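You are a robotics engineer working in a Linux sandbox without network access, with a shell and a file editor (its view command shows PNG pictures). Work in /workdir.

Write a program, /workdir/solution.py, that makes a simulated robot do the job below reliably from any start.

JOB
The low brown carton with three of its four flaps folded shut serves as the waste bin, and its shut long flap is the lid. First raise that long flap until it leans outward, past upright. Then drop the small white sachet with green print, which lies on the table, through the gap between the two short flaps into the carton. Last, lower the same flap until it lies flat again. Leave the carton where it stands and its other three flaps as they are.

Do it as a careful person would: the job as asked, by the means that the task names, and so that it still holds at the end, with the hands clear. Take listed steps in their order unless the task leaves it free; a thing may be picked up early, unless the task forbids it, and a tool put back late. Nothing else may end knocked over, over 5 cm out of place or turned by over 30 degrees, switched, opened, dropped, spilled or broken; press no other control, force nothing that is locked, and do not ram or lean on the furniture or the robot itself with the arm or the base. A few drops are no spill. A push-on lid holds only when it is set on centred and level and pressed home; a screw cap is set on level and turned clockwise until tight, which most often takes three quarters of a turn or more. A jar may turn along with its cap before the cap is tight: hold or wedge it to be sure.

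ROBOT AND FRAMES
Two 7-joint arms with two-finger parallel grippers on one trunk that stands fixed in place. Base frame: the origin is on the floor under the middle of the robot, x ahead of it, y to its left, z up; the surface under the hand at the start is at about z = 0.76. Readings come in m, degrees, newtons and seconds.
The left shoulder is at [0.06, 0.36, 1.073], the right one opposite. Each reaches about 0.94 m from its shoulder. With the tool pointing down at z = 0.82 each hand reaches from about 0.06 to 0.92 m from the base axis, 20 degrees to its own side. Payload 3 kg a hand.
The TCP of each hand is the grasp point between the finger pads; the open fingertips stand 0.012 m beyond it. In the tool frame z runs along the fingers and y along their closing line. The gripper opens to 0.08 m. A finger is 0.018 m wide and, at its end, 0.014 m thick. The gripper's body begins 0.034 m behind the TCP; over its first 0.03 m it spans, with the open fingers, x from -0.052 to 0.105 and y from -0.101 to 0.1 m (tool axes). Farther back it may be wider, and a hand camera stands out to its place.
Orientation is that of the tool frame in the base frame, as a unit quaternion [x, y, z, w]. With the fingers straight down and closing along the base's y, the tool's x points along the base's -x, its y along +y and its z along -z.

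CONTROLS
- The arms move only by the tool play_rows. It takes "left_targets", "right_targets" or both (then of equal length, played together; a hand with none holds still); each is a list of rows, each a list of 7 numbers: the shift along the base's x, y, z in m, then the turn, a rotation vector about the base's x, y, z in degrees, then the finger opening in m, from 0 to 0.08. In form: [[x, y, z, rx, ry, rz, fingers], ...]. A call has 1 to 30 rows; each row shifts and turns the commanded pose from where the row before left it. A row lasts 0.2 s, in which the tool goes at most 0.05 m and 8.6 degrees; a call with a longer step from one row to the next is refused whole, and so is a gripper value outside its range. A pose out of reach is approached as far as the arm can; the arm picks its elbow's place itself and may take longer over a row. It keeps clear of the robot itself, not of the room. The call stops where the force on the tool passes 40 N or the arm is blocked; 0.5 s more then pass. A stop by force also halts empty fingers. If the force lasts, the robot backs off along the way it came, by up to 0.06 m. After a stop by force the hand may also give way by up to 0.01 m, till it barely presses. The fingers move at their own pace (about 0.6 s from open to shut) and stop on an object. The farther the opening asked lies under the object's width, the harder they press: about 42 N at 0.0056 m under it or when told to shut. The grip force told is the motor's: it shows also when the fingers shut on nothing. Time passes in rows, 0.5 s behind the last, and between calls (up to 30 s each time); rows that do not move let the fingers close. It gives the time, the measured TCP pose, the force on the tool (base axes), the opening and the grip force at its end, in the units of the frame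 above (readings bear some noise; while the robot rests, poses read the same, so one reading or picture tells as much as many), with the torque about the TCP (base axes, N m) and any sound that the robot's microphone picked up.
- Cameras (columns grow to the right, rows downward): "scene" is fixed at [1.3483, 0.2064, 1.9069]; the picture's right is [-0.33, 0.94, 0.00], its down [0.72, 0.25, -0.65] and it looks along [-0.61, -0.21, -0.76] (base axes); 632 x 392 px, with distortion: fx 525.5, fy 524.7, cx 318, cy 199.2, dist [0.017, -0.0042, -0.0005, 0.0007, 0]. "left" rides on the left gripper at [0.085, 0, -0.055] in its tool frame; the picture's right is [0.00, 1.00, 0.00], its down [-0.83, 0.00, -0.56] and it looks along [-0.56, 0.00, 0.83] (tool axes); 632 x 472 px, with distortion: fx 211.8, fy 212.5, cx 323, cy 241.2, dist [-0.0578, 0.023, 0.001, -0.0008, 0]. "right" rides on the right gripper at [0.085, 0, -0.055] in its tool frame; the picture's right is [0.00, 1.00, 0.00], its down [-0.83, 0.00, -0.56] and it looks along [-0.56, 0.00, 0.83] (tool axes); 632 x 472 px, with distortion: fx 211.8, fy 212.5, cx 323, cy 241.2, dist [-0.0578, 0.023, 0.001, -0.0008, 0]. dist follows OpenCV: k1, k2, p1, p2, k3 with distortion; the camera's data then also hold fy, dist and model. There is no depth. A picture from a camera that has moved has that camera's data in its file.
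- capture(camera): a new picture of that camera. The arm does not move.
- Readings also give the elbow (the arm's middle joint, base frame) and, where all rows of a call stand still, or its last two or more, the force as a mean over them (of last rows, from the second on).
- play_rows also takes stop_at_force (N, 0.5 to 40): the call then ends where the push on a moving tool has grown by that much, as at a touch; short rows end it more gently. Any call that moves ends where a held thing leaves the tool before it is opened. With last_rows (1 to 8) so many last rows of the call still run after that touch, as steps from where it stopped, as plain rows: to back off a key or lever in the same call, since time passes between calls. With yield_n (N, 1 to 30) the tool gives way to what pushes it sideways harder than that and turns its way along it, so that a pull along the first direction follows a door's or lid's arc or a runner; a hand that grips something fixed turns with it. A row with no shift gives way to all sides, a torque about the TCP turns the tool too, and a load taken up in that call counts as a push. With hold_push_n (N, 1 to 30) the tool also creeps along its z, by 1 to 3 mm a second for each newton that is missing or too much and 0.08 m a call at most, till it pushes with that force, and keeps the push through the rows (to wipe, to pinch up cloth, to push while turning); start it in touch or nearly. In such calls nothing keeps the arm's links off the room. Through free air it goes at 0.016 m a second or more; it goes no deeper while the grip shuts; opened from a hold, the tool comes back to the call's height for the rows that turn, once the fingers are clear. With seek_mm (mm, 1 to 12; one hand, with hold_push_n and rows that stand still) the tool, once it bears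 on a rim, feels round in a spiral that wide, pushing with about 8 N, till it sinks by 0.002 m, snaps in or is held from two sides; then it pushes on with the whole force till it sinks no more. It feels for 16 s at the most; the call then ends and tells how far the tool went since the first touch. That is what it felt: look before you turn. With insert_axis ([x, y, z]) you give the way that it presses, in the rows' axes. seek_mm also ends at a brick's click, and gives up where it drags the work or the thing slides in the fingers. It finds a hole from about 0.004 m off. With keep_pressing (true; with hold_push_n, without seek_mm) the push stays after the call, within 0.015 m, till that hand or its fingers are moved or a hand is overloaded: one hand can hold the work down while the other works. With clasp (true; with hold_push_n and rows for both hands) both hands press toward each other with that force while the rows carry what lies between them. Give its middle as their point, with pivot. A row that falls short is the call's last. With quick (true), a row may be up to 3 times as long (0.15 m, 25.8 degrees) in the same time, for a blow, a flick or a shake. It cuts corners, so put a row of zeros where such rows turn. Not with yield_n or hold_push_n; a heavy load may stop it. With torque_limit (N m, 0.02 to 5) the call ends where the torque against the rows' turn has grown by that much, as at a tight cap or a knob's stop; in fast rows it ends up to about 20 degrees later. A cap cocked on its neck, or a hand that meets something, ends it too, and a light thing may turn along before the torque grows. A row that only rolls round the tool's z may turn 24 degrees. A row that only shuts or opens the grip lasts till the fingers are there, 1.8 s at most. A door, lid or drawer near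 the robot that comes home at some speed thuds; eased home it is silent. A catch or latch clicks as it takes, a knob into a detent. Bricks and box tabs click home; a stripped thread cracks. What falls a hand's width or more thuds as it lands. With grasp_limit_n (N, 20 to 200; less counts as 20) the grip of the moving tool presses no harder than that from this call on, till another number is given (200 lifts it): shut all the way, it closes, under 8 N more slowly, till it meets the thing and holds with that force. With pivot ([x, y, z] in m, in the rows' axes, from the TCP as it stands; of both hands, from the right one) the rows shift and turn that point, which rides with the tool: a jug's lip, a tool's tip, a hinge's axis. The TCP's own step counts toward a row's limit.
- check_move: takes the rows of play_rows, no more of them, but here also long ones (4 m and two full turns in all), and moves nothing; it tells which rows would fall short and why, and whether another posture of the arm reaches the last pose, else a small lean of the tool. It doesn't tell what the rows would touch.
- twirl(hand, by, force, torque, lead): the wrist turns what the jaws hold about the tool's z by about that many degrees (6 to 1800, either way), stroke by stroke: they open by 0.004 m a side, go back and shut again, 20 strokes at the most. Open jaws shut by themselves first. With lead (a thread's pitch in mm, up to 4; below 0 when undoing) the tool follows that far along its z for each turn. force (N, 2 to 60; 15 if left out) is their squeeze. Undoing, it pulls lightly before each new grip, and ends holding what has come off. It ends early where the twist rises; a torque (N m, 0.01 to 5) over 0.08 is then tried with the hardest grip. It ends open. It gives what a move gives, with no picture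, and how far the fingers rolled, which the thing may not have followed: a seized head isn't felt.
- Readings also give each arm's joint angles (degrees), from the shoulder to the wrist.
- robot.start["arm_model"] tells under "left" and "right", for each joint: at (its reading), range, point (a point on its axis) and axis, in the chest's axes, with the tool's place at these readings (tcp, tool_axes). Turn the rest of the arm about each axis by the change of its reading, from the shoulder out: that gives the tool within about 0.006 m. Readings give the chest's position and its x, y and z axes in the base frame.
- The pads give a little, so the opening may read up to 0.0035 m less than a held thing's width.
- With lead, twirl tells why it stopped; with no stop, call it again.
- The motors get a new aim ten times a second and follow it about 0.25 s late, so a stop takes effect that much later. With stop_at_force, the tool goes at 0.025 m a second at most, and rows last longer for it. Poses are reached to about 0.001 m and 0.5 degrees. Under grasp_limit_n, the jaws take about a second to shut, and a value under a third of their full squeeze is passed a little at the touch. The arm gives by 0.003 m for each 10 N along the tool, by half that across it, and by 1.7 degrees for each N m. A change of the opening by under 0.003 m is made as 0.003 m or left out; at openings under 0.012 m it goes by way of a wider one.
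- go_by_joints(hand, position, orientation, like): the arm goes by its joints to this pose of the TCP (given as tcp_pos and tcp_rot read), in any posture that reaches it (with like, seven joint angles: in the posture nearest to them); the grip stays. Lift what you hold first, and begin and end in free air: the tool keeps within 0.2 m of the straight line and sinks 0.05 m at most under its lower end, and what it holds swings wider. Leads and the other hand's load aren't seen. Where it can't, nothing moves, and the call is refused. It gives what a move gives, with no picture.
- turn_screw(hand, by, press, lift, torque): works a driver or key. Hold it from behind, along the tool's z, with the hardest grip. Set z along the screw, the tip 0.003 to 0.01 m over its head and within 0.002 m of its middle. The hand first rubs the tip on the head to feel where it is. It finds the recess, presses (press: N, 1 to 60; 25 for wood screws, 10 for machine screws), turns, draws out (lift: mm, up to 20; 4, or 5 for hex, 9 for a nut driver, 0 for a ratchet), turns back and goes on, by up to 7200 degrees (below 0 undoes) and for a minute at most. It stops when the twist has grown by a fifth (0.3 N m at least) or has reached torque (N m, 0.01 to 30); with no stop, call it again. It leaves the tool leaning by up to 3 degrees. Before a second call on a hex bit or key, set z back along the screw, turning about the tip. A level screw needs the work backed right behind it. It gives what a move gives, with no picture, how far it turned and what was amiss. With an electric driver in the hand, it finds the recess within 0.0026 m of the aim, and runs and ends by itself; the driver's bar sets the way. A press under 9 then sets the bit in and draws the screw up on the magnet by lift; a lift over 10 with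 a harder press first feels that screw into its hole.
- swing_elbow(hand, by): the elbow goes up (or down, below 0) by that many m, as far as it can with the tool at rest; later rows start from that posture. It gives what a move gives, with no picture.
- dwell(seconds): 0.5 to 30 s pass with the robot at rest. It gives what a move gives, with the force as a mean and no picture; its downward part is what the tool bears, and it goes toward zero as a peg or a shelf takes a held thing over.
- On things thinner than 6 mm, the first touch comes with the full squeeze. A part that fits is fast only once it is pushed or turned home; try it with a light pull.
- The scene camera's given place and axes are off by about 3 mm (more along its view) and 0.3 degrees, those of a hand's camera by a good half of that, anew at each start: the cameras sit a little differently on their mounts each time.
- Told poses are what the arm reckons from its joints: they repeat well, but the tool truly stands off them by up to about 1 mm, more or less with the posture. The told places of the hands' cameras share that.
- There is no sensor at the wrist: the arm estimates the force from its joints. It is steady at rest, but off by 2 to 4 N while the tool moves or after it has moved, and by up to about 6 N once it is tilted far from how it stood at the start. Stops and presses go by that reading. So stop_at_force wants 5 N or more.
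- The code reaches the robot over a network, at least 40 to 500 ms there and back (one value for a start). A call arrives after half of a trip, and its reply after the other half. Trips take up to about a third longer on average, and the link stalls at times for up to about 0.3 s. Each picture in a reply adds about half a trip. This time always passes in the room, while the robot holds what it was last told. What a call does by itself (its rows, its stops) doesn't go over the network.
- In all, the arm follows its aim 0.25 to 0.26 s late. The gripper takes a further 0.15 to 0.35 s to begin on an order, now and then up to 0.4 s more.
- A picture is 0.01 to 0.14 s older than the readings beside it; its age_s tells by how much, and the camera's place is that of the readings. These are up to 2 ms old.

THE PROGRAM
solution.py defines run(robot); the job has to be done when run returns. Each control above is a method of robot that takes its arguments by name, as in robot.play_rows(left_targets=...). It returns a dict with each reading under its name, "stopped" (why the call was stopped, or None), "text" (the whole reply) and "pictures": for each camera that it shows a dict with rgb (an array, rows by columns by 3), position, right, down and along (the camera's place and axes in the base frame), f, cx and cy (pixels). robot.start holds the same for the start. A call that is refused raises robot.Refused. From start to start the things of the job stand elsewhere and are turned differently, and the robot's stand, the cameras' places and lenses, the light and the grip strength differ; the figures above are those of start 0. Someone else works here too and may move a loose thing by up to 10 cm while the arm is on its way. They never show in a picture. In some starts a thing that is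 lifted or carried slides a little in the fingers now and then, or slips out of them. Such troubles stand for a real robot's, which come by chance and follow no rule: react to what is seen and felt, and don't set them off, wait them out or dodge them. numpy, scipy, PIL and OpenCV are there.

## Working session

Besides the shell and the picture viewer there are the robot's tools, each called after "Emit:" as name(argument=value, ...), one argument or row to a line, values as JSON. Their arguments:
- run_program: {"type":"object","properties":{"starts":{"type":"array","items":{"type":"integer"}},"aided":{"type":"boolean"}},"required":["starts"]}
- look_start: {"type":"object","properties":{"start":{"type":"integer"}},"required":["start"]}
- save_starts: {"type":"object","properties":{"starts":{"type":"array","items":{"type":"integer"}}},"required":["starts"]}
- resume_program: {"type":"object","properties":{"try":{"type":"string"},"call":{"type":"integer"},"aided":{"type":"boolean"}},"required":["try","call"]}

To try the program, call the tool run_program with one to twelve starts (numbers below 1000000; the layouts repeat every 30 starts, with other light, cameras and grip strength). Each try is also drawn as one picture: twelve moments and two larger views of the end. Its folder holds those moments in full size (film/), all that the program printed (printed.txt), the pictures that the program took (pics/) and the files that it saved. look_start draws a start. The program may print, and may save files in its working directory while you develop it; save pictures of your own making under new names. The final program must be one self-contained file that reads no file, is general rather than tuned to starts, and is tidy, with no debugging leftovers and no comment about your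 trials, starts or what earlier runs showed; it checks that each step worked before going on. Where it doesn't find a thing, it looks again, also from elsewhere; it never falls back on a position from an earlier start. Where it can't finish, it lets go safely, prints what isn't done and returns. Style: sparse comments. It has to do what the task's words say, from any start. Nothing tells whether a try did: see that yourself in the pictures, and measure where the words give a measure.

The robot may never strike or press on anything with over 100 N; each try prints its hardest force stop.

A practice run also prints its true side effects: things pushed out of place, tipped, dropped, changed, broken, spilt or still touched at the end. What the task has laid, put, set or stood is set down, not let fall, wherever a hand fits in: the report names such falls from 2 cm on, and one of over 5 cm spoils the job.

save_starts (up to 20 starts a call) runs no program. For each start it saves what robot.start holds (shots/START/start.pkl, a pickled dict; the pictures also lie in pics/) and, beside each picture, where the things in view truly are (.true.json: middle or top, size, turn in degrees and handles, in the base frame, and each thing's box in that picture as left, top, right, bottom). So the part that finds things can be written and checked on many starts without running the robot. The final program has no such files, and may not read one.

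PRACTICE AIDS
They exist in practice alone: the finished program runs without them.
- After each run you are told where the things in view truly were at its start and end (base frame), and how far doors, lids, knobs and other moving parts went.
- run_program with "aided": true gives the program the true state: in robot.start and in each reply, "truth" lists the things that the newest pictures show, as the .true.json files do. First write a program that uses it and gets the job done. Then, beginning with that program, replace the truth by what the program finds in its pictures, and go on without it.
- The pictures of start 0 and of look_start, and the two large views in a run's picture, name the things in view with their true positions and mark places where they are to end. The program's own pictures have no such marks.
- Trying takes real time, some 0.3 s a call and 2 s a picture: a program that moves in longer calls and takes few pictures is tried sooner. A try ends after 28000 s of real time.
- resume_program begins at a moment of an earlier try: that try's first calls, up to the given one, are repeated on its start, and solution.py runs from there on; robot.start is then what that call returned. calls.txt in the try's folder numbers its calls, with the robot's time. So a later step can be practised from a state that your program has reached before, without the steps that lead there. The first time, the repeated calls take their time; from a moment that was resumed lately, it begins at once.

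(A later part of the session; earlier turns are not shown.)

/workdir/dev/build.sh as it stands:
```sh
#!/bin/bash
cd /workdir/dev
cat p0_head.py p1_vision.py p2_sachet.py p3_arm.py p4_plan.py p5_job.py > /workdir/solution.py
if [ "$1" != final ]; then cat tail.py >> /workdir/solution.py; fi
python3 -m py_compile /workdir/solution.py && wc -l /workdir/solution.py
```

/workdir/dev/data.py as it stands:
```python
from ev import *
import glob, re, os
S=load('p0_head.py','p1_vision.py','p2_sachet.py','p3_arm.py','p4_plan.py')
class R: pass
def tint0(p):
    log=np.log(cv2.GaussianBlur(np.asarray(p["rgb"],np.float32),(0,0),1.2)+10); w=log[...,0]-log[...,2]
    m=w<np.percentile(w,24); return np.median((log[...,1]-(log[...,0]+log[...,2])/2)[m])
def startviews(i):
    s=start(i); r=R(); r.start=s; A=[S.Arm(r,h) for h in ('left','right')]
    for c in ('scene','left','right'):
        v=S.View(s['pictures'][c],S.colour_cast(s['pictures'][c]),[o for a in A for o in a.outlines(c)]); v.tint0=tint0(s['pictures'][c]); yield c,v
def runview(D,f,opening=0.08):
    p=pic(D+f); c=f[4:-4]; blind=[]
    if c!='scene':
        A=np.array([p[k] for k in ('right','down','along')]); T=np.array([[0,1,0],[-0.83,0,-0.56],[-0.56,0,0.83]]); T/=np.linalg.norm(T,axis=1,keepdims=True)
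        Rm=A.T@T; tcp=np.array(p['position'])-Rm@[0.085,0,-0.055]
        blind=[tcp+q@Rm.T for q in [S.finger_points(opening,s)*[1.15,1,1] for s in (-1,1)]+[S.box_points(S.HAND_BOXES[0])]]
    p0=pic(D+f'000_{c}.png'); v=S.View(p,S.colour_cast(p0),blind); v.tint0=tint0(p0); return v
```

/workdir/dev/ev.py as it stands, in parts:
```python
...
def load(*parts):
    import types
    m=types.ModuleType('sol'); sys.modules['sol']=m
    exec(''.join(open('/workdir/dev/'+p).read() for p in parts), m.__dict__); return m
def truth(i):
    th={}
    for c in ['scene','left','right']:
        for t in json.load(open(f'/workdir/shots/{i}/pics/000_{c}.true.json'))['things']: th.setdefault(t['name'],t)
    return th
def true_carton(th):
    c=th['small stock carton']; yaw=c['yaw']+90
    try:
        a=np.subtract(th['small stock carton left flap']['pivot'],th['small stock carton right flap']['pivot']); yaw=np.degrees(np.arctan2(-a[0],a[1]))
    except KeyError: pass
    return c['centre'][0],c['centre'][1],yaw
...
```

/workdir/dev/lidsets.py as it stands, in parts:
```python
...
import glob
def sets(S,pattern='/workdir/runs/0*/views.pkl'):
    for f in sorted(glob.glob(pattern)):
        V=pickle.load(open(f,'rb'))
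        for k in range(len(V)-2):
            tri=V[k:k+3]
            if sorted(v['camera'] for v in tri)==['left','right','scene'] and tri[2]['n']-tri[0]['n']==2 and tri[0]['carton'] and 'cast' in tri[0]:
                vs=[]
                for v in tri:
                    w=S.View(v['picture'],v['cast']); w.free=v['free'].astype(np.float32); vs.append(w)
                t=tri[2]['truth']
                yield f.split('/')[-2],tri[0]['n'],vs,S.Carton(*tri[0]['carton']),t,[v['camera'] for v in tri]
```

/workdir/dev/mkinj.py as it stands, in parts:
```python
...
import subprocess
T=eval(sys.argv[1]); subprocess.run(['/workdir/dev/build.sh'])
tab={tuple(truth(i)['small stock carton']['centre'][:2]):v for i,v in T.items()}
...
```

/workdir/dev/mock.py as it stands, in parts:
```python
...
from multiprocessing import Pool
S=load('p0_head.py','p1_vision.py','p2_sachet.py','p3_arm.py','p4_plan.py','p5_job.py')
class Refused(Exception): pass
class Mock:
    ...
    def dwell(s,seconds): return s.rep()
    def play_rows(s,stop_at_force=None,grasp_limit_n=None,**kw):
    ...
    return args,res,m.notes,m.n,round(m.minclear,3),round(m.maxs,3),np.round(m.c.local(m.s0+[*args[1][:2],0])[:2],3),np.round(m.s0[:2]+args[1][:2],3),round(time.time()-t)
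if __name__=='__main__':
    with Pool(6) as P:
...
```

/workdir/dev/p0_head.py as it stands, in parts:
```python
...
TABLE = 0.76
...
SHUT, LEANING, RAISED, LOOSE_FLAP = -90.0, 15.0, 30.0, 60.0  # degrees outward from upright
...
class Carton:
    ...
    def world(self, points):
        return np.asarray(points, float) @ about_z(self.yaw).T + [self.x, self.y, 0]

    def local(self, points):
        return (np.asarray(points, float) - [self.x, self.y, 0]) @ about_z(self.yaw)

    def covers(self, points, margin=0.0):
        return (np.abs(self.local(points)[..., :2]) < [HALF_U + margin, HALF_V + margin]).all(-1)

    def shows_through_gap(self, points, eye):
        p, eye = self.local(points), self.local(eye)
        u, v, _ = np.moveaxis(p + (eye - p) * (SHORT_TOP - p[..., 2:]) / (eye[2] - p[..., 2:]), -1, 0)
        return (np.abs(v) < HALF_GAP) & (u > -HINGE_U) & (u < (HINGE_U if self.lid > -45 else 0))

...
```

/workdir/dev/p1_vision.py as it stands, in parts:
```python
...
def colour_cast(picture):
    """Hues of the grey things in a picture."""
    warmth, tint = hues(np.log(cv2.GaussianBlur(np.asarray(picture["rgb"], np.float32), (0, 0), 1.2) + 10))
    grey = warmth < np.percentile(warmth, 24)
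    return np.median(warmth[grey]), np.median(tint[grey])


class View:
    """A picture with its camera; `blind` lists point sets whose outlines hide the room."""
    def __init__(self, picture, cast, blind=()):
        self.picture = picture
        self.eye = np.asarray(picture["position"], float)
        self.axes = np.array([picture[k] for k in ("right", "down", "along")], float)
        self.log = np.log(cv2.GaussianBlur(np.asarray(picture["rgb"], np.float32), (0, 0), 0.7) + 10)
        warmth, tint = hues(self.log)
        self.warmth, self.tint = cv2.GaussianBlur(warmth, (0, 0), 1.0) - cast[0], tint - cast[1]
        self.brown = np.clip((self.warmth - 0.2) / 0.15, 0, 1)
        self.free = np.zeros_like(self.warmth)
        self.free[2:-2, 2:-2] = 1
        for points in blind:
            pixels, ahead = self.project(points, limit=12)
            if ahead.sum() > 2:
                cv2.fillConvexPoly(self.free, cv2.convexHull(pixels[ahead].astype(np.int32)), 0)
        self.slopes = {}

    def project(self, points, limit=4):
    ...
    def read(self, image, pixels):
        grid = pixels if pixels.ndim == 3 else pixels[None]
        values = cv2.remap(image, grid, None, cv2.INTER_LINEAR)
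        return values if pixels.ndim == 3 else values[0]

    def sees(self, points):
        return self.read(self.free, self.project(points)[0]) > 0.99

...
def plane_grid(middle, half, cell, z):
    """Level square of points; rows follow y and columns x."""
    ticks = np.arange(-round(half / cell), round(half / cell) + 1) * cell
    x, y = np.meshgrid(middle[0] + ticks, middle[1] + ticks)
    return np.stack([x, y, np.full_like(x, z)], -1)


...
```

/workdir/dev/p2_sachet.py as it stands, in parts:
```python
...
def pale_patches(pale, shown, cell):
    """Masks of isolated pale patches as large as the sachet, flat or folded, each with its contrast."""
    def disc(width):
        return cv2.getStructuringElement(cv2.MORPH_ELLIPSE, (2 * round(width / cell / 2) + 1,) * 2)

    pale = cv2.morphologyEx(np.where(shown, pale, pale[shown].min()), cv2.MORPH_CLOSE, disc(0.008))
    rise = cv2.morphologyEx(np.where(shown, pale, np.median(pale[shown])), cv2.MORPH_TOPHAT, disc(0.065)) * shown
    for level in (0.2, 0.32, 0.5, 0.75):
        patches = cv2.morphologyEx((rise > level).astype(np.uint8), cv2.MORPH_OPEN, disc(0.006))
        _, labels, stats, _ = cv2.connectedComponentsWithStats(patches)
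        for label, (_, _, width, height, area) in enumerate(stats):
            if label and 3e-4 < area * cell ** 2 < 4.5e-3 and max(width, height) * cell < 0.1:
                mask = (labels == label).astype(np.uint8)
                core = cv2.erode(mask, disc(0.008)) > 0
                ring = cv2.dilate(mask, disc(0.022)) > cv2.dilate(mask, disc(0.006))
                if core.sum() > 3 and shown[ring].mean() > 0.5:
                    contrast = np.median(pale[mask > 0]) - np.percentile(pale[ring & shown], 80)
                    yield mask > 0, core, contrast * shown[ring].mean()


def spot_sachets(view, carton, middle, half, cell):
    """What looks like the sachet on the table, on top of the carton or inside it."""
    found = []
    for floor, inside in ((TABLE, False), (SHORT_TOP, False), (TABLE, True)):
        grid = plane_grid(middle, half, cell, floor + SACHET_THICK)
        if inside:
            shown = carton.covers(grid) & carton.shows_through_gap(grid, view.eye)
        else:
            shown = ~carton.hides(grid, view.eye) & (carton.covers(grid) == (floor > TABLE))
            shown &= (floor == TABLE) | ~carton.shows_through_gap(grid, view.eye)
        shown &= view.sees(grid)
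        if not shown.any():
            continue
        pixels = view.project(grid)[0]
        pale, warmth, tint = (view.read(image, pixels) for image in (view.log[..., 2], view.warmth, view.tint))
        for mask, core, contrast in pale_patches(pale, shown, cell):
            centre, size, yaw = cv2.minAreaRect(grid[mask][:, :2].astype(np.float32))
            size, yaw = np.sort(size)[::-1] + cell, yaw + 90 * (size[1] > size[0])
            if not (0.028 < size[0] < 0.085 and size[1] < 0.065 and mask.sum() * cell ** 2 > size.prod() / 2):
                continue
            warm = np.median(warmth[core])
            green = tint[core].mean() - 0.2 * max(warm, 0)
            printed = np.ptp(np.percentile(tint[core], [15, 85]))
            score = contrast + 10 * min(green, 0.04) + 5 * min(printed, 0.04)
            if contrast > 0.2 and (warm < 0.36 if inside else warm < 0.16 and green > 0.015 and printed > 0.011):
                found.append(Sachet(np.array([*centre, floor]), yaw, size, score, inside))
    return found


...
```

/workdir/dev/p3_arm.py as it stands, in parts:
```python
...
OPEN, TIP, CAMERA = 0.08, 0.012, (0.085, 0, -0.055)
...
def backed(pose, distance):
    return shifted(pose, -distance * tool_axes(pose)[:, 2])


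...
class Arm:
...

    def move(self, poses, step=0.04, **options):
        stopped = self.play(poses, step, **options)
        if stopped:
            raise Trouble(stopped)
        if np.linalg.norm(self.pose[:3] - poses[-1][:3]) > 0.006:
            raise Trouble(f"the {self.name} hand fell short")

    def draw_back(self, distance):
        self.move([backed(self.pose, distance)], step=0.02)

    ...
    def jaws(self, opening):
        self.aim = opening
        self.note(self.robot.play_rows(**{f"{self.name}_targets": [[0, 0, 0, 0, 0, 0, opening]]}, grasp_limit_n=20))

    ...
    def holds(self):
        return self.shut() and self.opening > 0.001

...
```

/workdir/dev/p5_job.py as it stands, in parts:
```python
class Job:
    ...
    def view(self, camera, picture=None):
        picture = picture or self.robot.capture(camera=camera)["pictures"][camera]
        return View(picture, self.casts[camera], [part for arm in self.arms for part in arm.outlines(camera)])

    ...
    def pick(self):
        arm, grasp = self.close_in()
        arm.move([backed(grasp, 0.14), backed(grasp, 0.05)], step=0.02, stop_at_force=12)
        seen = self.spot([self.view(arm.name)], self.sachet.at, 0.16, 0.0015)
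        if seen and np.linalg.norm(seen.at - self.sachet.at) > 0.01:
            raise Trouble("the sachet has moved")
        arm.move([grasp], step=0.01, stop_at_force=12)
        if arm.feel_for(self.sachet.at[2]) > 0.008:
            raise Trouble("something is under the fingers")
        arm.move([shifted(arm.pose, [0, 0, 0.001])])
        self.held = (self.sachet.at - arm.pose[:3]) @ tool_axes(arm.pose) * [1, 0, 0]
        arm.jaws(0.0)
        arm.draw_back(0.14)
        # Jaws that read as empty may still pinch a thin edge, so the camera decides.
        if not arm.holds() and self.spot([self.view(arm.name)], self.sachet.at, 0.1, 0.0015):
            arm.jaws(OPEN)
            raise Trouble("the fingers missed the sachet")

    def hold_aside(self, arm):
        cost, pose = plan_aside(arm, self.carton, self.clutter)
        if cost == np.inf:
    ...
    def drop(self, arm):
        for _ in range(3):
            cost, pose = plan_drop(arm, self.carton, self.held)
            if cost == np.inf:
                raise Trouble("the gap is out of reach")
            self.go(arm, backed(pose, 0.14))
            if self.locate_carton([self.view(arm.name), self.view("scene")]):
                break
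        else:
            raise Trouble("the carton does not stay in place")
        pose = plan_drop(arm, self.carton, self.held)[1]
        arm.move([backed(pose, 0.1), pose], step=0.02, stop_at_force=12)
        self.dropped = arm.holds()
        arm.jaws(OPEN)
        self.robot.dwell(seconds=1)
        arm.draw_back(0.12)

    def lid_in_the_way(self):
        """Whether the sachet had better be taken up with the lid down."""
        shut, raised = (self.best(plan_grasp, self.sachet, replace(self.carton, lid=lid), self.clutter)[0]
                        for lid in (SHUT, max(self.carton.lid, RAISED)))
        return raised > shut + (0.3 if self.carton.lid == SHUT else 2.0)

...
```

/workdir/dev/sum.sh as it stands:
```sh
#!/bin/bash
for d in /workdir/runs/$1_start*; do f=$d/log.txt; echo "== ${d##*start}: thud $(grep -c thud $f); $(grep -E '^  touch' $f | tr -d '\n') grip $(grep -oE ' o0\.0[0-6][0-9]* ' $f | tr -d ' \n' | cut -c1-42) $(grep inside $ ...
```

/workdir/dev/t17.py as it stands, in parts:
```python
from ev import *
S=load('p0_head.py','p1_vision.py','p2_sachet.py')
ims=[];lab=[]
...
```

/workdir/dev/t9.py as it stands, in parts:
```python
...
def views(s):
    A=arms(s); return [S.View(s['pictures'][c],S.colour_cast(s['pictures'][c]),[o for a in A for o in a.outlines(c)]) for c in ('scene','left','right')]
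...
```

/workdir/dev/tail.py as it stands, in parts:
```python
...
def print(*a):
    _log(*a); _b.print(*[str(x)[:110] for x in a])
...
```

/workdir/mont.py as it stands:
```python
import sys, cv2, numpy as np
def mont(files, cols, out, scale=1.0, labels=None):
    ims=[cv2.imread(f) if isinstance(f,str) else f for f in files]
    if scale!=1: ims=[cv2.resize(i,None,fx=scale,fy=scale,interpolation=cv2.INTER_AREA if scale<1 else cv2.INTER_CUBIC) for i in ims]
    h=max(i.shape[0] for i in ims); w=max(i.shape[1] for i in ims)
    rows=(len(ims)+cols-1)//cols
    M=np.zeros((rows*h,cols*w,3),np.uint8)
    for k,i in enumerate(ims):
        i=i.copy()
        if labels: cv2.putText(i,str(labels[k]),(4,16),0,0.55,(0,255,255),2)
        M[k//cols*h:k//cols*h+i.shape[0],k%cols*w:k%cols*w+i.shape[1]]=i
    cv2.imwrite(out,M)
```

Emit:
resume_program(
  try="011_start84",
  call=103,
  aided=true,
)

```text
start 84: the program crashed; ended at 226 s after 1 calls; force stops 0; side effects: sachet is still touched; picture: runs/012_start84/film.png
truly, at the start (base frame, m): small stock carton back flap middle [0.559, -0.113, 0.912], turned to -90.0 degrees (shut -90.0, open 60.0); fennel sachet middle [0.751, 0.192, 0.763]; small stock carton middle [0.49, -0.115, 0.833], turned -88.0 degrees; small stock carton right flap middle [0.494, -0.234, 0.907], turned to -90.0 degrees (shut -90.0, open 60.0); small stock carton left flap middle [0.486, 0.003, 0.907], turned to -90.0 degrees (shut -90.0, open 60.0); small stock carton front flap middle [0.294, -0.122, 0.946], turned to 60.0 degrees (shut -90.0, open 60.0)
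truly, at the end (base frame, m): small stock carton back flap middle [0.663, -0.109, 0.97], turned to 31.7 degrees (shut -90.0, open 60.0); fennel sachet middle [0.491, -0.133, 0.903]; small stock carton middle [0.49, -0.115, 0.833], turned -88.0 degrees; small stock carton right flap middle [0.494, -0.234, 0.907], turned to -90.0 degrees (shut -90.0, open 60.0); small stock carton left flap middle [0.486, 0.003, 0.907], turned to -90.0 degrees (shut -90.0, open 60.0); small stock carton front flap middle [0.294, -0.122, 0.946], turned to 60.0 degrees (shut -90.0, open 60.0); narrow foam corner middle [0.764, -0.407, 0.822], turned 146.0 degrees; thin parcel tape roll middle [0.5, 0.3, 0.778], turned -90.0 degrees
truly, parts that move: small stock carton back flap turns from -90 (shut) to 60 (open) degrees: -90 at the start, -90 to 31.8 on the way, 31.7 at the end; small stock carton right flap turns from -90 (shut) to 60 (open) degrees: -90 at the start, -90 to -90 on the way, -90 at the end; small stock carton left flap turns from -90 (shut) to 60 (open) degrees: -90 at the start, -90 to -90 on the way, -90 at the end; small stock carton front flap turns from -90 (shut) to 60 (open) degrees: 60 at the start, 60 to 60 on the way, 60 at the end
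Traceback (most recent call last):
  File "solution.py", line 6, in run
    show("shut")
    ~~~~^^^^^^^^
  File "solution.py", line 5, in show
    print(tag, c, r["left_tcp_pos"], [t["centre"] for t in r["truth"] if "sachet" in t["name"]])
                  ~^^^^^^^^^^^^^^^^
KeyError: 'left_tcp_pos'
```

```bash
cd /workdir; sed -i 's/r\["left_tcp_pos"\], //' solution.py; cat solution.py | head -6
```

```text
def run(robot):
    def show(tag):
        for c in ("left", "scene"):
            r = robot.capture(camera=c)
            print(tag, c, [t["centre"] for t in r["truth"] if "sachet" in t["name"]])
    show("shut")
```

Emit:
resume_program(
  try="011_start84",
  call=103,
  aided=true,
)

```text
start 84: the program ran to its end; ended at 233 s after 9 calls; force stops 0; side effects: sachet is still touched; picture: runs/013_start84/film.png
truly, at the start (base frame, m): small stock carton back flap middle [0.559, -0.113, 0.912], turned to -90.0 degrees (shut -90.0, open 60.0); fennel sachet middle [0.751, 0.192, 0.763]; small stock carton middle [0.49, -0.115, 0.833], turned -88.0 degrees; small stock carton right flap middle [0.494, -0.234, 0.907], turned to -90.0 degrees (shut -90.0, open 60.0); small stock carton left flap middle [0.486, 0.003, 0.907], turned to -90.0 degrees (shut -90.0, open 60.0); small stock carton front flap middle [0.294, -0.122, 0.946], turned to 60.0 degrees (shut -90.0, open 60.0)
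truly, at the end (base frame, m): small stock carton back flap middle [0.663, -0.109, 0.97], turned to 31.7 degrees (shut -90.0, open 60.0); fennel sachet middle [0.524, -0.133, 1.004]; small stock carton middle [0.49, -0.115, 0.833], turned -88.0 degrees; small stock carton right flap middle [0.494, -0.234, 0.907], turned to -90.0 degrees (shut -90.0, open 60.0); small stock carton left flap middle [0.486, 0.003, 0.907], turned to -90.0 degrees (shut -90.0, open 60.0); small stock carton front flap middle [0.294, -0.122, 0.946], turned to 60.0 degrees (shut -90.0, open 60.0); narrow foam corner middle [0.764, -0.407, 0.822], turned 146.0 degrees
truly, parts that move: small stock carton back flap turns from -90 (shut) to 60 (open) degrees: -90 at the start, -90 to 31.7 on the way, 31.7 at the end; small stock carton right flap turns from -90 (shut) to 60 (open) degrees: -90 at the start, -90 to -90 on the way, -90 at the end; small stock carton left flap turns from -90 (shut) to 60 (open) degrees: -90 at the start, -90 to -90 on the way, -90 at the end; small stock carton front flap turns from -90 (shut) to 60 (open) degrees: 60 at the start, 60 to 60 on the way, 60 at the end
shut left [[0.491, -0.133, 0.903]]
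shut scene [[0.491, -0.133, 0.903]]
open left [[0.524, -0.133, 0.884]]
open scene [[0.524, -0.133, 0.884]]
up left [[0.525, -0.133, 1.004]]
up scene [[0.524, -0.133, 1.004]]
```

```bash
cd /workdir; d=$(ls -d runs/013*); ls $d/pics | grep png | tail -8 | tr '\n' ' '; python3 - <<'E'
from mont import *
import glob
d=glob.glob('runs/013*')[0]
L=sorted(glob.glob(d+'/pics/*_left.png'))[-3:]; Sx=sorted(glob.glob(d+'/pics/*_scene.png'))[-3:]
ims=[cv2.imread(x)[120:420,170:480] for x in L]+[cv2.resize(cv2.imread(x)[30:180,215:370],None,fx=2,fy=2,interpolation=cv2.INTER_CUBIC) for x in Sx]
mont(ims,3,'v/a.png',1.3,['shut','open','up']*2)
E
```

```text
130_left.png 131_scene.png 134_left.png 135_scene.png 137_left.png 138_scene.png 
```

View /workdir/v/a.png

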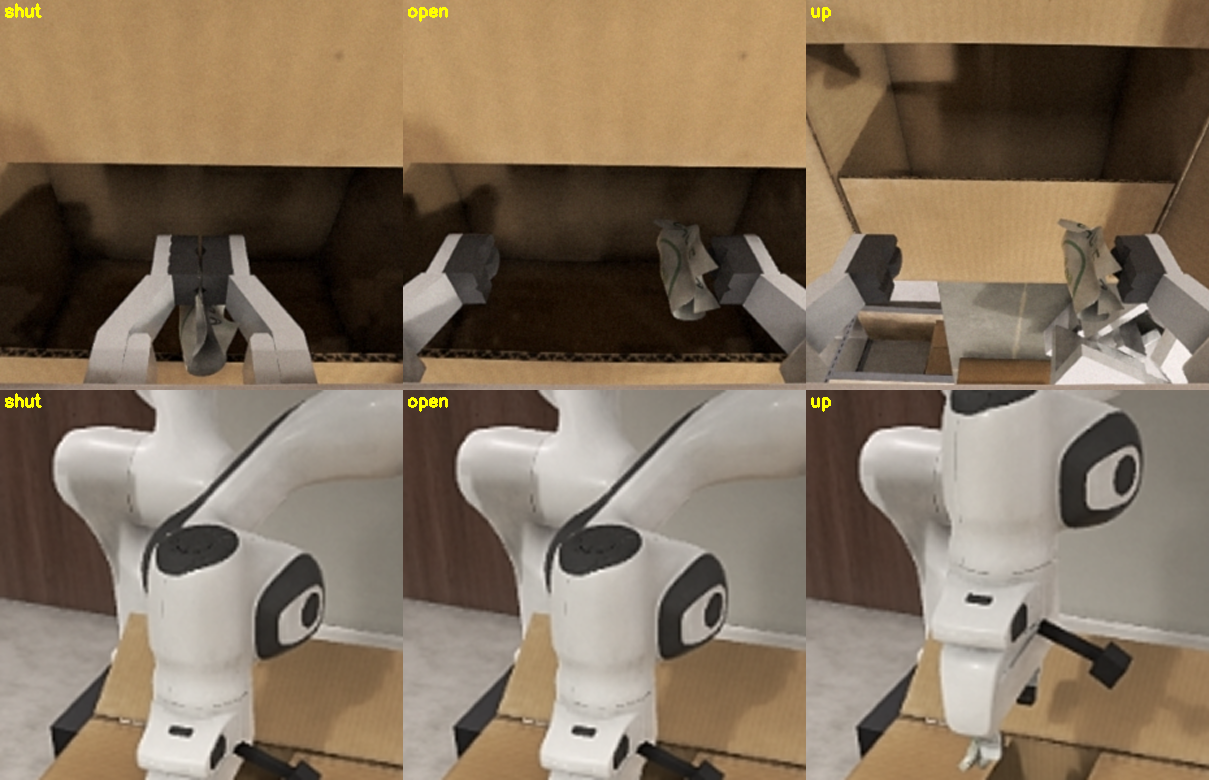

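```bash
cd /workdir; cat > solution.py <<'E'
def run(robot):
    def show(tag):
        r = robot.capture(camera="left")
        print(tag, [t["centre"] for t in r["truth"] if "sachet" in t["name"]])
    def rows(seq, o=0.08, **k):
        r = robot.play_rows(left_targets=[list(s) + [o] for s in seq], **k)
        if r["stopped"]: print(r["stopped"])
    Z = [0]*6
    robot.play_rows(left_targets=[[0,0,0,0,0,0,0.08]], grasp_limit_n=20)
    robot.dwell(seconds=1)
    show("open")
    rows([[0,0,0.03,0,0,0],[0,0,-0.03,0,0,0]]*3)
    show("bob")
    rows([[0.03,0,0,0,0,0],[-0.03,0,0,0,0,0]]*3)
    show("along")
    rows([[0,0,0,0,0,8],[0,0,0,0,0,-8]]*3)
    show("twist")
    rows([[0,0,0.08,0,0,0],[0,0,-0.08,0,0,0]]*3+[Z], quick=True)
    show("quick")
    for k in range(2):
        rows([Z], 0.0); rows([Z], 0.08); robot.dwell(seconds=1)
        show("reclose")
E
```

```text
(no output)
```

Emit:
resume_program(
  try="011_start84",
  call=103,
  aided=true,
)

```text
start 84: the program ran to its end; ended at 254 s after 19 calls; force stops 0; side effects: none; picture: runs/014_start84/film.png
truly, at the start (base frame, m): small stock carton back flap middle [0.559, -0.113, 0.912], turned to -90.0 degrees (shut -90.0, open 60.0); fennel sachet middle [0.751, 0.192, 0.763]; small stock carton middle [0.49, -0.115, 0.833], turned -88.0 degrees; small stock carton right flap middle [0.494, -0.234, 0.907], turned to -90.0 degrees (shut -90.0, open 60.0); small stock carton left flap middle [0.486, 0.003, 0.907], turned to -90.0 degrees (shut -90.0, open 60.0); small stock carton front flap middle [0.294, -0.122, 0.946], turned to 60.0 degrees (shut -90.0, open 60.0)
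truly, at the end (base frame, m): small stock carton back flap middle [0.663, -0.109, 0.97], turned to 31.7 degrees (shut -90.0, open 60.0); fennel sachet middle [0.506, -0.134, 0.789]; small stock carton middle [0.49, -0.115, 0.833], turned -88.0 degrees; small stock carton right flap middle [0.494, -0.234, 0.907], turned to -90.0 degrees (shut -90.0, open 60.0); small stock carton left flap middle [0.486, 0.003, 0.907], turned to -90.0 degrees (shut -90.0, open 60.0); small stock carton front flap middle [0.294, -0.122, 0.946], turned to 60.0 degrees (shut -90.0, open 60.0); narrow foam corner middle [0.764, -0.407, 0.822], turned 146.0 degrees; thin parcel tape roll middle [0.5, 0.3, 0.778], turned -90.0 degrees
truly, parts that move: small stock carton back flap turns from -90 (shut) to 60 (open) degrees: -90 at the start, -90 to 31.7 on the way, 31.7 at the end; small stock carton right flap turns from -90 (shut) to 60 (open) degrees: -90 at the start, -90 to -90 on the way, -90 at the end; small stock carton left flap turns from -90 (shut) to 60 (open) degrees: -90 at the start, -90 to -90 on the way, -90 at the end; small stock carton front flap turns from -90 (shut) to 60 (open) degrees: 60 at the start, 60 to 60 on the way, 60 at the end
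open [[0.506, -0.134, 0.789]]
bob [[0.506, -0.134, 0.789]]
along [[0.506, -0.134, 0.789]]
twist [[0.506, -0.134, 0.789]]
quick [[0.506, -0.134, 0.789]]
reclose [[0.506, -0.134, 0.789]]
reclose [[0.506, -0.134, 0.789]]
```

```bash
cd /workdir; tail -10 runs/013_start84/calls.txt | tr '\n' ';'; python3 - <<'E'
s=open('solution.py').read()
s=s.replace('''    robot.play_rows(left_targets=[[0,0,0,0,0,0,0.08]], grasp_limit_n=20)
    robot.dwell(seconds=1)
''','')
open('solution.py','w').write(s)
E
```

```text
103 226.0 s play_rows;104 226.2 s capture;105 226.5 s capture;106 228.1 s play_rows;107 229.7 s dwell;108 229.9 s capture;109 230.2 s capture;110 232.1 s play_rows;111 232.3 s capture;112 232.6 s capture;
```

Emit:
resume_program(
  try="013_start84",
  call=107,
  aided=true,
)

```text
start 84: the program ran to its end; ended at 254 s after 17 calls; force stops 0; side effects: none; picture: runs/015_start84/film.png
truly, at the start (base frame, m): small stock carton back flap middle [0.559, -0.113, 0.912], turned to -90.0 degrees (shut -90.0, open 60.0); fennel sachet middle [0.751, 0.192, 0.763]; small stock carton middle [0.49, -0.115, 0.833], turned -88.0 degrees; small stock carton right flap middle [0.494, -0.234, 0.907], turned to -90.0 degrees (shut -90.0, open 60.0); small stock carton left flap middle [0.486, 0.003, 0.907], turned to -90.0 degrees (shut -90.0, open 60.0); small stock carton front flap middle [0.294, -0.122, 0.946], turned to 60.0 degrees (shut -90.0, open 60.0)
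truly, at the end (base frame, m): small stock carton back flap middle [0.663, -0.109, 0.97], turned to 31.7 degrees (shut -90.0, open 60.0); small stock carton middle [0.49, -0.115, 0.833], turned -88.0 degrees; small stock carton right flap middle [0.494, -0.234, 0.907], turned to -90.0 degrees (shut -90.0, open 60.0); small stock carton left flap middle [0.486, 0.003, 0.907], turned to -90.0 degrees (shut -90.0, open 60.0); small stock carton front flap middle [0.294, -0.122, 0.946], turned to 60.0 degrees (shut -90.0, open 60.0); narrow foam corner middle [0.764, -0.407, 0.822], turned 146.0 degrees; thin parcel tape roll middle [0.5, 0.3, 0.778], turned -90.0 degrees
truly, parts that move: small stock carton back flap turns from -90 (shut) to 60 (open) degrees: -90 at the start, -90 to 31.7 on the way, 31.7 at the end; small stock carton right flap turns from -90 (shut) to 60 (open) degrees: -90 at the start, -90 to -90 on the way, -90 at the end; small stock carton left flap turns from -90 (shut) to 60 (open) degrees: -90 at the start, -90 to -90 on the way, -90 at the end; small stock carton front flap turns from -90 (shut) to 60 (open) degrees: 60 at the start, 60 to 60 on the way, 60 at the end
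open [[0.524, -0.133, 0.884]]
bob [[0.538, -0.13, 0.775]]
along [[0.538, -0.13, 0.775]]
twist [[0.538, -0.13, 0.775]]
quick [[0.538, -0.13, 0.775]]
reclose [[0.538, -0.13, 0.775]]
reclose [[0.538, -0.13, 0.775]]
```

```bash
cd /workdir/dev; cat > inside.py <<'E'
from ev import *
import glob
def gather(S):
    out=[]
    for f in sorted(glob.glob('/workdir/runs/0*/views.pkl')):
        for v in pickle.load(open(f,'rb')):
            if not v.get('carton') or v['camera']=='scene' or 'fennel sachet' not in v['truth']: continue
            c=S.Carton(*v['carton']); t=np.array(v['truth']['fennel sachet']['centre']); eye=np.array(v['picture']['position'])
            e=c.local(eye)
            if abs(e[0])>0.2 or abs(e[1])>0.25: continue
            ins=bool(c.covers(t) and t[2]<0.85)
            if ins and not c.shows_through_gap(t[None],eye)[0]: continue
            w=S.View(v['picture'],v['cast']); w.free=v['free'].astype(np.float32)
            out.append((f.split('/')[-2][2:].replace('_start',':')+':%d'%v['n'],w,c,t,ins))
    return out
if __name__=='__main__':
    S=load('p0_head.py','p1_vision.py','p2_sachet.py'); G=gather(S); miss=[];fp=[];sc=[]
    for name,w,c,t,ins in G:
        f=[s for s in S.spot_sachets(w,c,c.world([0,0,0]),0.25,0.002) if s.inside]
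        good=[s.score for s in f if ins and np.linalg.norm(s.at[:2]-t[:2])<0.04]; bad=[s.score for s in f if not ins]
        if ins: sc.append(max(good,default=0))
        if ins and sc[-1]<0.6: miss.append((name,round(sc[-1],2)))
        if bad: fp.append((name,round(max(bad),2)))
    print(len(G),'views',len(sc),'positive; scores',np.round(np.percentile(sc,[0,5,25,50]),2),'\nmiss',miss,'\nfalse',fp)
E
python3 inside.py | sed 's/np.float64//g'
```

```text
76 views 24 positive; scores [0.   0.   0.89 0.97] 
miss [('1:64:87', 0), ('1:64:89', 0), ('1:64:91', 0)] 
false []
```

```bash
cd /workdir/dev; cat > t18.py <<'E'
from inside import *
src=''.join(open('/workdir/dev/'+p).read() for p in ('p0_head.py','p1_vision.py','p2_sachet.py'))
S=load('p0_head.py','p1_vision.py','p2_sachet.py'); G=gather(S)
import re,os
for d in sorted(glob.glob('/workdir/runs/010*')):
    L=open(d+'/log.txt').read(); m=re.findall(r'locate_carton \w+ (\S+) (\S+) (\S+) lid 30',L)[-1]; c=S.Carton(*map(float,m),30.0)
    t=np.array(list(map(float,re.search(r'spot \[(.*?)\].*inside',L).group(1).split())))
    p=pic(sorted(glob.glob(d+'/pics/*_right.png'))[3]); w=S.View(p,S.colour_cast(pic(d+'/pics/000_right.png')))
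    G.append((d[-4:],w,c,t,True))
import types
for k,g in ((0,1),(0.5,1.4),(0.65,1.7),(0.8,2.0)):
    M=types.ModuleType('sol'); sys.modules['sol']=M
    exec(src.replace("        for mask, core, contrast in pale_patches",f"        if inside: pale = {g}*(pale - {k}*view.read(view.log[...,0],pixels))\n        for mask, core, contrast in pale_patches"),M.__dict__)
    miss=[];fp=[];sc=[]
    for name,w,c,t,ins in G:
        f=[s for s in M.spot_sachets(w,c,c.world([0,0,0]),0.25,0.002) if s.inside]
        good=[s.score for s in f if ins and np.linalg.norm(s.at[:2]-t[:2])<0.04]; bad=[s.score for s in f if not ins]
        if ins: sc.append(max(good,default=0))
        if ins and sc[-1]<0.7: miss.append((name,round(sc[-1],2)))
        if bad: fp.append((name,round(max(bad),2)))
    print(k,g,len(sc),np.round(np.percentile(sc,[0,5,25,50]),2),'miss',miss,'false',fp)
E
python3 t18.py | sed 's/np.float64//g'
```

```text
0 1 32 [0.   0.   0.   0.92] miss [('1:64:87', 0), ('1:64:89', 0), ('1:64:91', 0), ('1:88:72', (0.65)), ('1046', 0), ('2059', 0), ('3020', 0), ('4043', 0), ('5004', 0), ('6026', 0), ('7017', 0), ('8008', 0)] false []
0.5 1.4 32 [0.   0.   0.   0.96] miss [('1:64:87', 0), ('1:64:89', 0), ('1:88:72', (0.54)), ('1046', 0), ('2059', 0), ('3020', 0), ('4043', 0), ('5004', 0), ('6026', 0), ('7017', 0), ('8008', 0)] false []
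0.65 1.7 32 [0.   0.   0.   1.02] miss [('1:64:89', 0), ('1:88:72', (0.54)), ('1046', 0), ('2059', 0), ('3020', 0), ('4043', 0), ('5004', 0), ('6026', 0), ('7017', 0), ('8008', 0)] false []
0.8 2.0 32 [0.   0.   0.   1.03] miss [('1:88:72', 0), ('1046', 0), ('2059', 0), ('3020', 0), ('4043', 0), ('5004', 0), ('6026', 0), ('7017', 0), ('8008', 0)] false []
```

```bash
cd /workdir/dev; python3 - <<'E'
s=open('t18.py').read()
s=s.replace("p=pic(sorted(glob.glob(d+'/pics/*_right.png'))[3]);","p=min(map(pic,glob.glob(d+'/pics/*_right.png')),key=lambda p:np.linalg.norm(p['position']-c.world([0,0,1.05])));")
s+='''
ims=[]
for name,w,c,t,ins in G:
    if name in ('1:64:87','1:64:89','1:88:72','8008'):
        grid=S.plane_grid(t,0.08,0.002,0.765); px=w.project(grid)[0]; sh=c.covers(grid)&c.shows_through_gap(grid,w.eye)&w.sees(grid)
        lg=np.stack([w.read(np.ascontiguousarray(w.log[...,k]),px) for k in range(3)],-1)
        row=[np.clip((np.exp(lg)-10)*2,0,255)[...,::-1]]
        for k,g in ((0,1),(0.8,2.0)):
            p=g*(lg[...,2]-k*lg[...,0]); row.append(np.repeat(np.clip((p-np.median(p[sh]))*150+80,0,255)[...,None],3,-1)*sh[...,None])
            print(name,k,[(int(m.sum()),round(float(cn),2),round(float(np.median(w.read(w.warmth,px)[co])),2)) for m,co,cn in S.pale_patches(p.astype(np.float32),sh,0.002)])
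        ims+=[r.astype(np.uint8) for r in row]
mont(ims,6,'/workdir/v/a.png',2.5)
'''
open('t18.py','w').write(s)
E
python3 t18.py | sed 's/np.float64//g'
```

```text
0 1 32 [0.   0.   0.77 0.95] miss [('1:64:87', 0), ('1:64:89', 0), ('1:64:91', 0), ('1:88:72', (0.65)), ('1046', 0), ('5004', 0), ('6026', 0), ('7017', 0)] false []
0.5 1.4 32 [0.   0.   0.87 1.  ] miss [('1:64:87', 0), ('1:64:89', 0), ('1:88:72', (0.54)), ('1046', 0), ('5004', 0), ('6026', 0), ('7017', 0)] false []
0.65 1.7 32 [0.   0.   0.96 1.04] miss [('1:64:89', 0), ('1:88:72', (0.54)), ('1046', 0), ('5004', 0), ('6026', 0), ('7017', 0)] false []
0.8 2.0 32 [0.   0.   0.98 1.1 ] miss [('1:88:72', 0), ('1046', 0), ('5004', 0), ('6026', 0), ('7017', 0)] false []
1:64:87 0 [(159, 0.07, 0.42), (423, 0.63, 0.45), (683, 0.18, 0.11), (347, 0.45, 0.45), (601, 0.41, 0.08), (512, 0.51, 0.07)]
1:64:87 0.8 [(149, 0.1, 0.51), (419, 0.4, 0.45), (665, 0.29, 0.09), (198, 0.1, 0.45), (594, 0.5, 0.08), (493, 0.79, 0.06)]
1:64:89 0 [(232, 0.18, 0.51), (425, 0.61, 0.46), (852, 0.01, 0.21), (363, 0.51, 0.46), (612, 0.5, 0.09), (155, -0.03, 0.38), (525, 0.49, 0.07), (107, -0.01, 0.39)]
1:64:89 0.8 [(448, 0.42, 0.46), (284, 0.15, 0.5), (924, 0.02, 0.25), (413, 0.43, 0.46), (842, 0.03, 0.19), (151, 0.07, 0.45), (597, 0.58, 0.08), (124, -0.0, 0.39), (495, 0.84, 0.06)]
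1:88:72 0 [(107, 0.33, 0.44), (137, 0.03, 0.4), (273, 0.32, 0.25), (76, 0.04, 0.43), (80, 0.37, 0.44), (233, 0.34, 0.26)]
1:88:72 0.8 [(463, 0.17, 0.2), (109, 0.18, 0.18)]
8008 0 [(283, 0.37, 0.26), (278, 0.21, 0.4), (237, 0.38, 0.26), (202, 0.65, 0.4), (160, 0.39, 0.27), (138, 0.52, 0.4)]
8008 0.8 [(275, 0.21, 0.4), (323, 0.47, 0.26), (228, 0.47, 0.4), (293, 0.48, 0.26), (183, 0.48, 0.4), (228, 0.51, 0.25), (109, 0.25, 0.26)]
```

View /workdir/v/a.png

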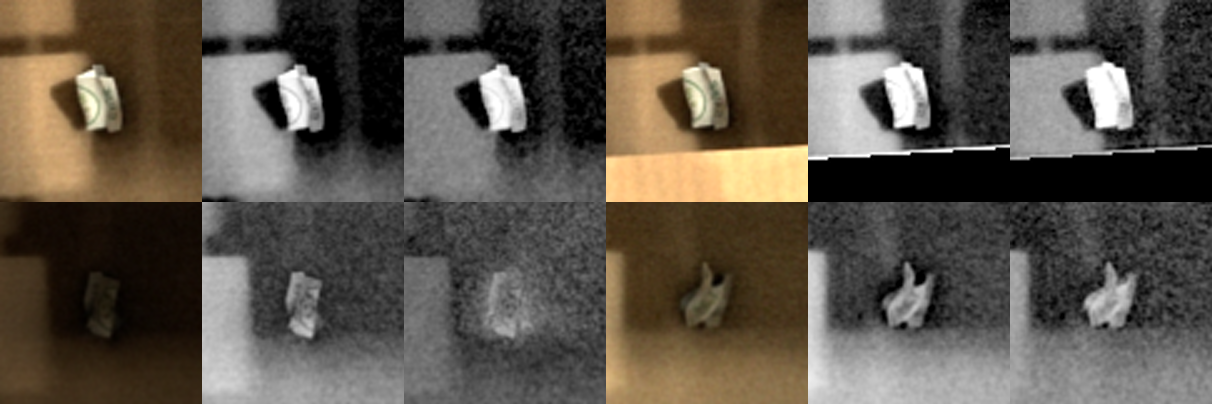

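```bash
cd /workdir/dev; cat > t19.py <<'E'
from inside import *
S=load('p0_head.py','p1_vision.py','p2_sachet.py'); G=gather(S)
for name,w,c,t,ins in G:
    if name in ('1:64:87','1:64:89'):
        grid=S.plane_grid(c.world([0,0,0]),0.25,0.002,0.765); px=w.project(grid)[0]; sh=c.covers(grid)&c.shows_through_gap(grid,w.eye)&w.sees(grid)
        p=w.read(w.log[...,2],px)
        for m,co,cn in S.pale_patches(p,sh,0.002):
            ce,sz,_=cv2.minAreaRect(grid[m][:,:2].astype(np.float32)); print(name,m.sum(),round(float(cn),2),np.round(ce,3),np.round(sz,3),round(float(np.median(w.read(w.warmth,px)[co])),2),t)
        print(np.percentile(p[sh],[5,50,95,99.5]))
E
python3 t19.py
```

```text
1:64:87 87 0.08 [ 0.615 -0.245] [0.022 0.016] 0.46 [ 0.584 -0.148  0.781]
1:64:87 786 0.17 [ 0.528 -0.228] [0.052 0.062] 0.45 [ 0.584 -0.148  0.781]
1:64:87 153 0.04 [ 0.621 -0.069] [0.022 0.032] 0.42 [ 0.584 -0.148  0.781]
1:64:87 134 -0.03 [ 0.577 -0.062] [0.015 0.048] 0.45 [ 0.584 -0.148  0.781]
1:64:87 170 0.06 [ 0.536 -0.229] [0.042 0.018] 0.44 [ 0.584 -0.148  0.781]
1:64:87 740 0.24 [ 0.557 -0.162] [0.105 0.049] 0.37 [ 0.584 -0.148  0.781]
[2.7112 3.2539 4.21   4.6512]
1:64:89 415 0.16 [ 0.621 -0.21 ] [0.096 0.028] 0.46 [ 0.584 -0.148  0.781]
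1:64:89 130 0.17 [ 0.619 -0.239] [0.038 0.016] 0.41 [ 0.584 -0.148  0.781]
1:64:89 406 0.12 [ 0.536 -0.229] [0.049 0.035] 0.45 [ 0.584 -0.148  0.781]
[2.6259 3.0794 4.1839 4.6257]
```

```bash
cd /workdir/dev; sed -i 's/for level in (0.2, 0.32, 0.5, 0.75):/for level in (0.2, 0.32, 0.5, 0.75, 1.0, 1.3):/' p2_sachet.py; python3 - <<'E'
s=open('t18.py').read()
s=s.replace("p=min(map(pic,glob.glob(d+'/pics/*_right.png')),key","p=min(map(pic,sorted(glob.glob(d+'/pics/*_right.png'))[-3:]),key")
s=s[:s.index("\nims=[]")].replace("((0,1),(0.5,1.4),(0.65,1.7),(0.8,2.0))","((0,1),(0.3,1.25),(0.5,1.5))")
open('t18.py','w').write(s)
E
python3 t18.py | sed 's/np.float64//g'; cat t12.py | head -30
```

```text
0 1 32 [0.   0.   0.89 0.98] miss [('1:88:72', (0.65)), ('1046', 0), ('5004', 0), ('6026', 0), ('7017', 0)] false []
0.3 1.25 32 [0.   0.   0.95 1.02] miss [('1:88:72', (0.62)), ('1046', 0), ('5004', 0), ('6026', 0), ('7017', 0)] false []
0.5 1.5 32 [0.   0.   0.98 1.04] miss [('1:88:72', (0.57)), ('1046', 0), ('5004', 0), ('6026', 0), ('7017', 0)] false []
from data import *
from multiprocessing import Pool
def rec(src,v,c,places,area):
    t=time.time(); F=S.spot_sachets(v,c,*area); dt=time.time()-t
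    err=[np.linalg.norm(f.at[:2]-places[:,:2],axis=1).min() for f in F]
    T=[(f,e) for f,e in zip(F,err) if e<0.025]; N=[f for f,e in zip(F,err) if e>=0.025]
    return dict(src=src,true=max(T,key=lambda x:x[0].score,default=None),false=max(N,key=lambda f:f.score,default=None),dt=dt)
def do_start(i):
    th=truth(i); ts=np.array([th['fennel sachet']['centre']]); c=S.Carton(*true_carton(th))
    return [rec(f's{i}{cam[0]}',v,c,ts,((c.x,c.y),0.75,0.003)) for cam,v in startviews(i)]
def do_run(D):
    out=[]; i=int(D.split('start')[1]); c=S.Carton(*true_carton(truth(i)),-90)
    places=np.unique([eval(m) for m in re.findall(r'sachet (\[[^]]*\])',open(D+'/printed.txt').read())],axis=0); places=places[places[:,2]<0.8]
    for f in sorted(os.listdir(D+'/pics')):
        if not f.endswith('png') or f[:3]=='000' or int(f[:3])>100: continue
        v=runview(D+'/pics/',f); near=v.eye[2]<1.08 and c.covers(v.eye)
        out.append(rec(f'r{i}:{f[:5]}',v,S.replace(c,lid=30) if near else c,places,((c.x,c.y),0.75,0.003) if v.eye[2]>1.2 else (v.eye[:2],0.25,0.002)))
    return out
if __name__=='__main__':
    with Pool(2) as P:
        B=sum(P.map(do_start,range(40)),[])+sum(P.map(do_run,sorted(glob.glob('/workdir/runs/00[67]_*'))),[])
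    pickle.dump([{k:(v if k in('src','dt') else repr(v)) for k,v in b.items()} for b in B],open('blobs.pkl','wb'))
    T=[b for b in B if b['true']]; print(len(B),len(T),'dt',np.percentile([b['dt'] for b in B],[50,100]))
    print('true score',np.percentile([b['true'][0].score for b in T],[0,1,5,25,50,100]),'err',np.percentile([b['true'][1] for b in T],[50,90,100]))
    print('scene missed',[b['src'] for b in B if b['src'][0]=='s' and b['src'][-1]=='s' and not b['true']])
    print('scene start score',np.percentile([b['true'][0].score for b in T if b['src'][0]=='s' and b['src'][-1]=='s'],[0,5,50]),'yaw',np.percentile([S.wrap(2*(b['true'][0].yaw-175))/2 for b in T if b['src'][0]=='s' and b['src'][-1]=='s'],[0,5,50,95,100]))
    print('inside',[(b['src'],round(float(b['true'][0].score),2),round(b['true'][1]*1000)) for b in T if b['true'][0].inside])
    for b in B:
        if b['false']: f=b['false']; print('FALSE',b['src'],np.round(f.at,2),np.round(f.size,3),'%.2f'%f.score,f.inside,'true %.2f'%b['true'][0].score if b['true'] else '')
```

```bash
cd /workdir/dev; python3 - <<'E'
s=open('p5_job.py').read()
s=s.replace('''        self.dropped = arm.holds()
        arm.jaws(OPEN)
        self.robot.dwell(seconds=1)
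        arm.draw_back(0.12)
''','''        arm.jaws(OPEN)
        self.dropped = True
        arm.move([backed(pose, 0.03), pose] * 4)  # a folded sachet may cling to a pad
        arm.draw_back(0.12)
''')
s=s.replace('''        """Whether the sachet had better be taken up with the lid down."""
''','''        """Whether the sachet had better be taken up with the lid down."""
        if self.carton.lid == SHUT and self.sachet.at[2] > TABLE:
            return True
''')
open('p5_job.py','w').write(s)
s=open('p3_arm.py').read()
s=s.replace('''    def move(self, poses, step=0.04, **options):''','''    def move(self, poses, step=0.04, slack=0.006, **options):''').replace("poses[-1][:3]) > 0.006:","poses[-1][:3]) > slack:")
s=s.replace("self.move([backed(self.pose, distance)], step=0.02)","self.move([backed(self.pose, distance)], step=0.02, slack=0.02)")
open('p3_arm.py','w').write(s)
E
./build.sh; timeout 280 python3 t12.py 2>&1 | sed 's/np.float64//g' | cut -c1-250
cat > mock3.py <<'E'
from mock import *
rng=np.random.default_rng(int(sys.argv[1])); jobs=[]
while len(jobs)<int(sys.argv[2]):
    i=int(rng.integers(30)); a=rng.uniform(0,2*np.pi); d=rng.uniform(0.04,0.1); dc=(round(d*np.cos(a),3),round(d*np.sin(a),3),int(rng.uniform(-15,15)))
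    th=truth(i); x,y,yaw=true_carton(th); c=S.Carton(x+dc[0],y+dc[1],yaw+dc[2]); p=np.array(th['fennel sachet']['centre'])
    if c.covers(p,0.035): continue
    jobs.append((i,(0,0,0),dc))
with Pool(2) as P:
    for r in P.imap(one,jobs): print(r[0][0],np.round(np.add(true_carton(truth(r[0][0])),r[0][2]),2).tolist(),*r[1:],flush=True)
E
(OMP_NUM_THREADS=1 nohup python3 mock3.py 1 100 > mock3.txt 2>&1 &)
```

```text
1107 /workdir/solution.py
331 179 dt [0.9153 1.1509]
true score [0.614  0.6934 0.7948 1.0461 1.1174 1.3521] err [0.0039 0.0105 0.021 ]
scene missed []
scene start score [1.0518 1.0799 1.2304] yaw [-0.1945  0.2148  1.1859  5.     45.2363]
inside [('r0:047_r', 1.01, 3), ('r2:048_r', 1.02, 3), ('r2:050_r', 0.82, 3), ('r2:053_r', 1.09, 2), ('r13:047_l', 0.92, 8), ('r13:049_l', 0.84, 3), ('r13:052_l', 0.94, 3), ('r17:047_l', 0.72, 5), ('r18:049_l', 0.91, 5), ('r25:048_r', 0.78, 4), ('r25:
FALSE s2s [0.83 0.35 0.76] [0.03  0.021] 0.92 False true 1.22
FALSE s14l [ 1.39 -0.63  0.76] [0.069 0.024] 0.71 False true 1.06
FALSE s16r [ 1.34 -0.17  0.76] [0.057 0.054] 0.87 False 
FALSE s19s [ 1.16 -0.38  0.76] [0.033 0.021] 0.75 False true 1.27
FALSE s25s [ 1.21 -0.37  0.76] [0.043 0.039] 0.69 False true 1.25
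FALSE s28s [ 1.17 -0.28  0.76] [0.033 0.021] 0.74 False true 1.24
FALSE s30s [ 0.7  -0.41  0.76] [0.069 0.031] 0.67 False true 1.17
FALSE s32s [0.83 0.36 0.76] [0.048 0.015] 0.67 False true 1.22
FALSE s33r [ 1.33 -0.22  0.76] [0.084 0.05 ] 0.82 False 
FALSE s35s [0.83 0.42 0.76] [0.049 0.022] 1.15 False true 1.25
FALSE s35r [ 1.25 -0.3   0.76] [0.058 0.022] 0.55 False true 0.79
FALSE r0:036_l [ 0.61 -0.22  0.91] [0.034 0.03 ] 0.81 False 
FALSE r2:018_r [ 1.32 -0.17  0.76] [0.054 0.045] 0.93 False 
FALSE r2:056_r [ 1.32 -0.17  0.76] [0.051 0.045] 0.93 False 
FALSE r2:088_r [ 1.32 -0.17  0.76] [0.054 0.045] 0.84 False 
FALSE r2:089_l [ 1.31 -0.49  0.76] [0.05  0.031] 0.68 False 
FALSE r17:005_r [ 0.66 -0.19  0.76] [0.058 0.039] 0.68 False 
FALSE r17:019_r [ 0.66 -0.19  0.76] [0.06  0.038] 0.70 False 
FALSE r17:061_r [ 0.66 -0.19  0.76] [0.062 0.039] 0.68 False 
FALSE r25:004_s [ 1.21 -0.37  0.76] [0.043 0.039] 0.70 False true 1.27
FALSE r25:010_s [ 1.21 -0.37  0.76] [0.043 0.039] 0.69 False true 1.26
FALSE r25:018_s [ 1.21 -0.37  0.76] [0.043 0.039] 0.69 False true 1.27
FALSE r25:038_s [ 1.21 -0.37  0.76] [0.043 0.039] 0.68 False 
FALSE r25:055_s [ 1.21 -0.37  0.76] [0.043 0.039] 0.69 False 
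FALSE r25:072_l [0.84 0.61 0.76] [0.04  0.026] 0.98 False 
FALSE r25:079_s [ 1.21 -0.37  0.76] [0.043 0.039] 0.70 False 
FALSE r25:086_s [ 1.21 -0.37  0.76] [0.043 0.039] 0.69 False 
FALSE r6:052_s [ 0.68 -0.02  0.91] [0.045 0.024] 0.61 False 
```

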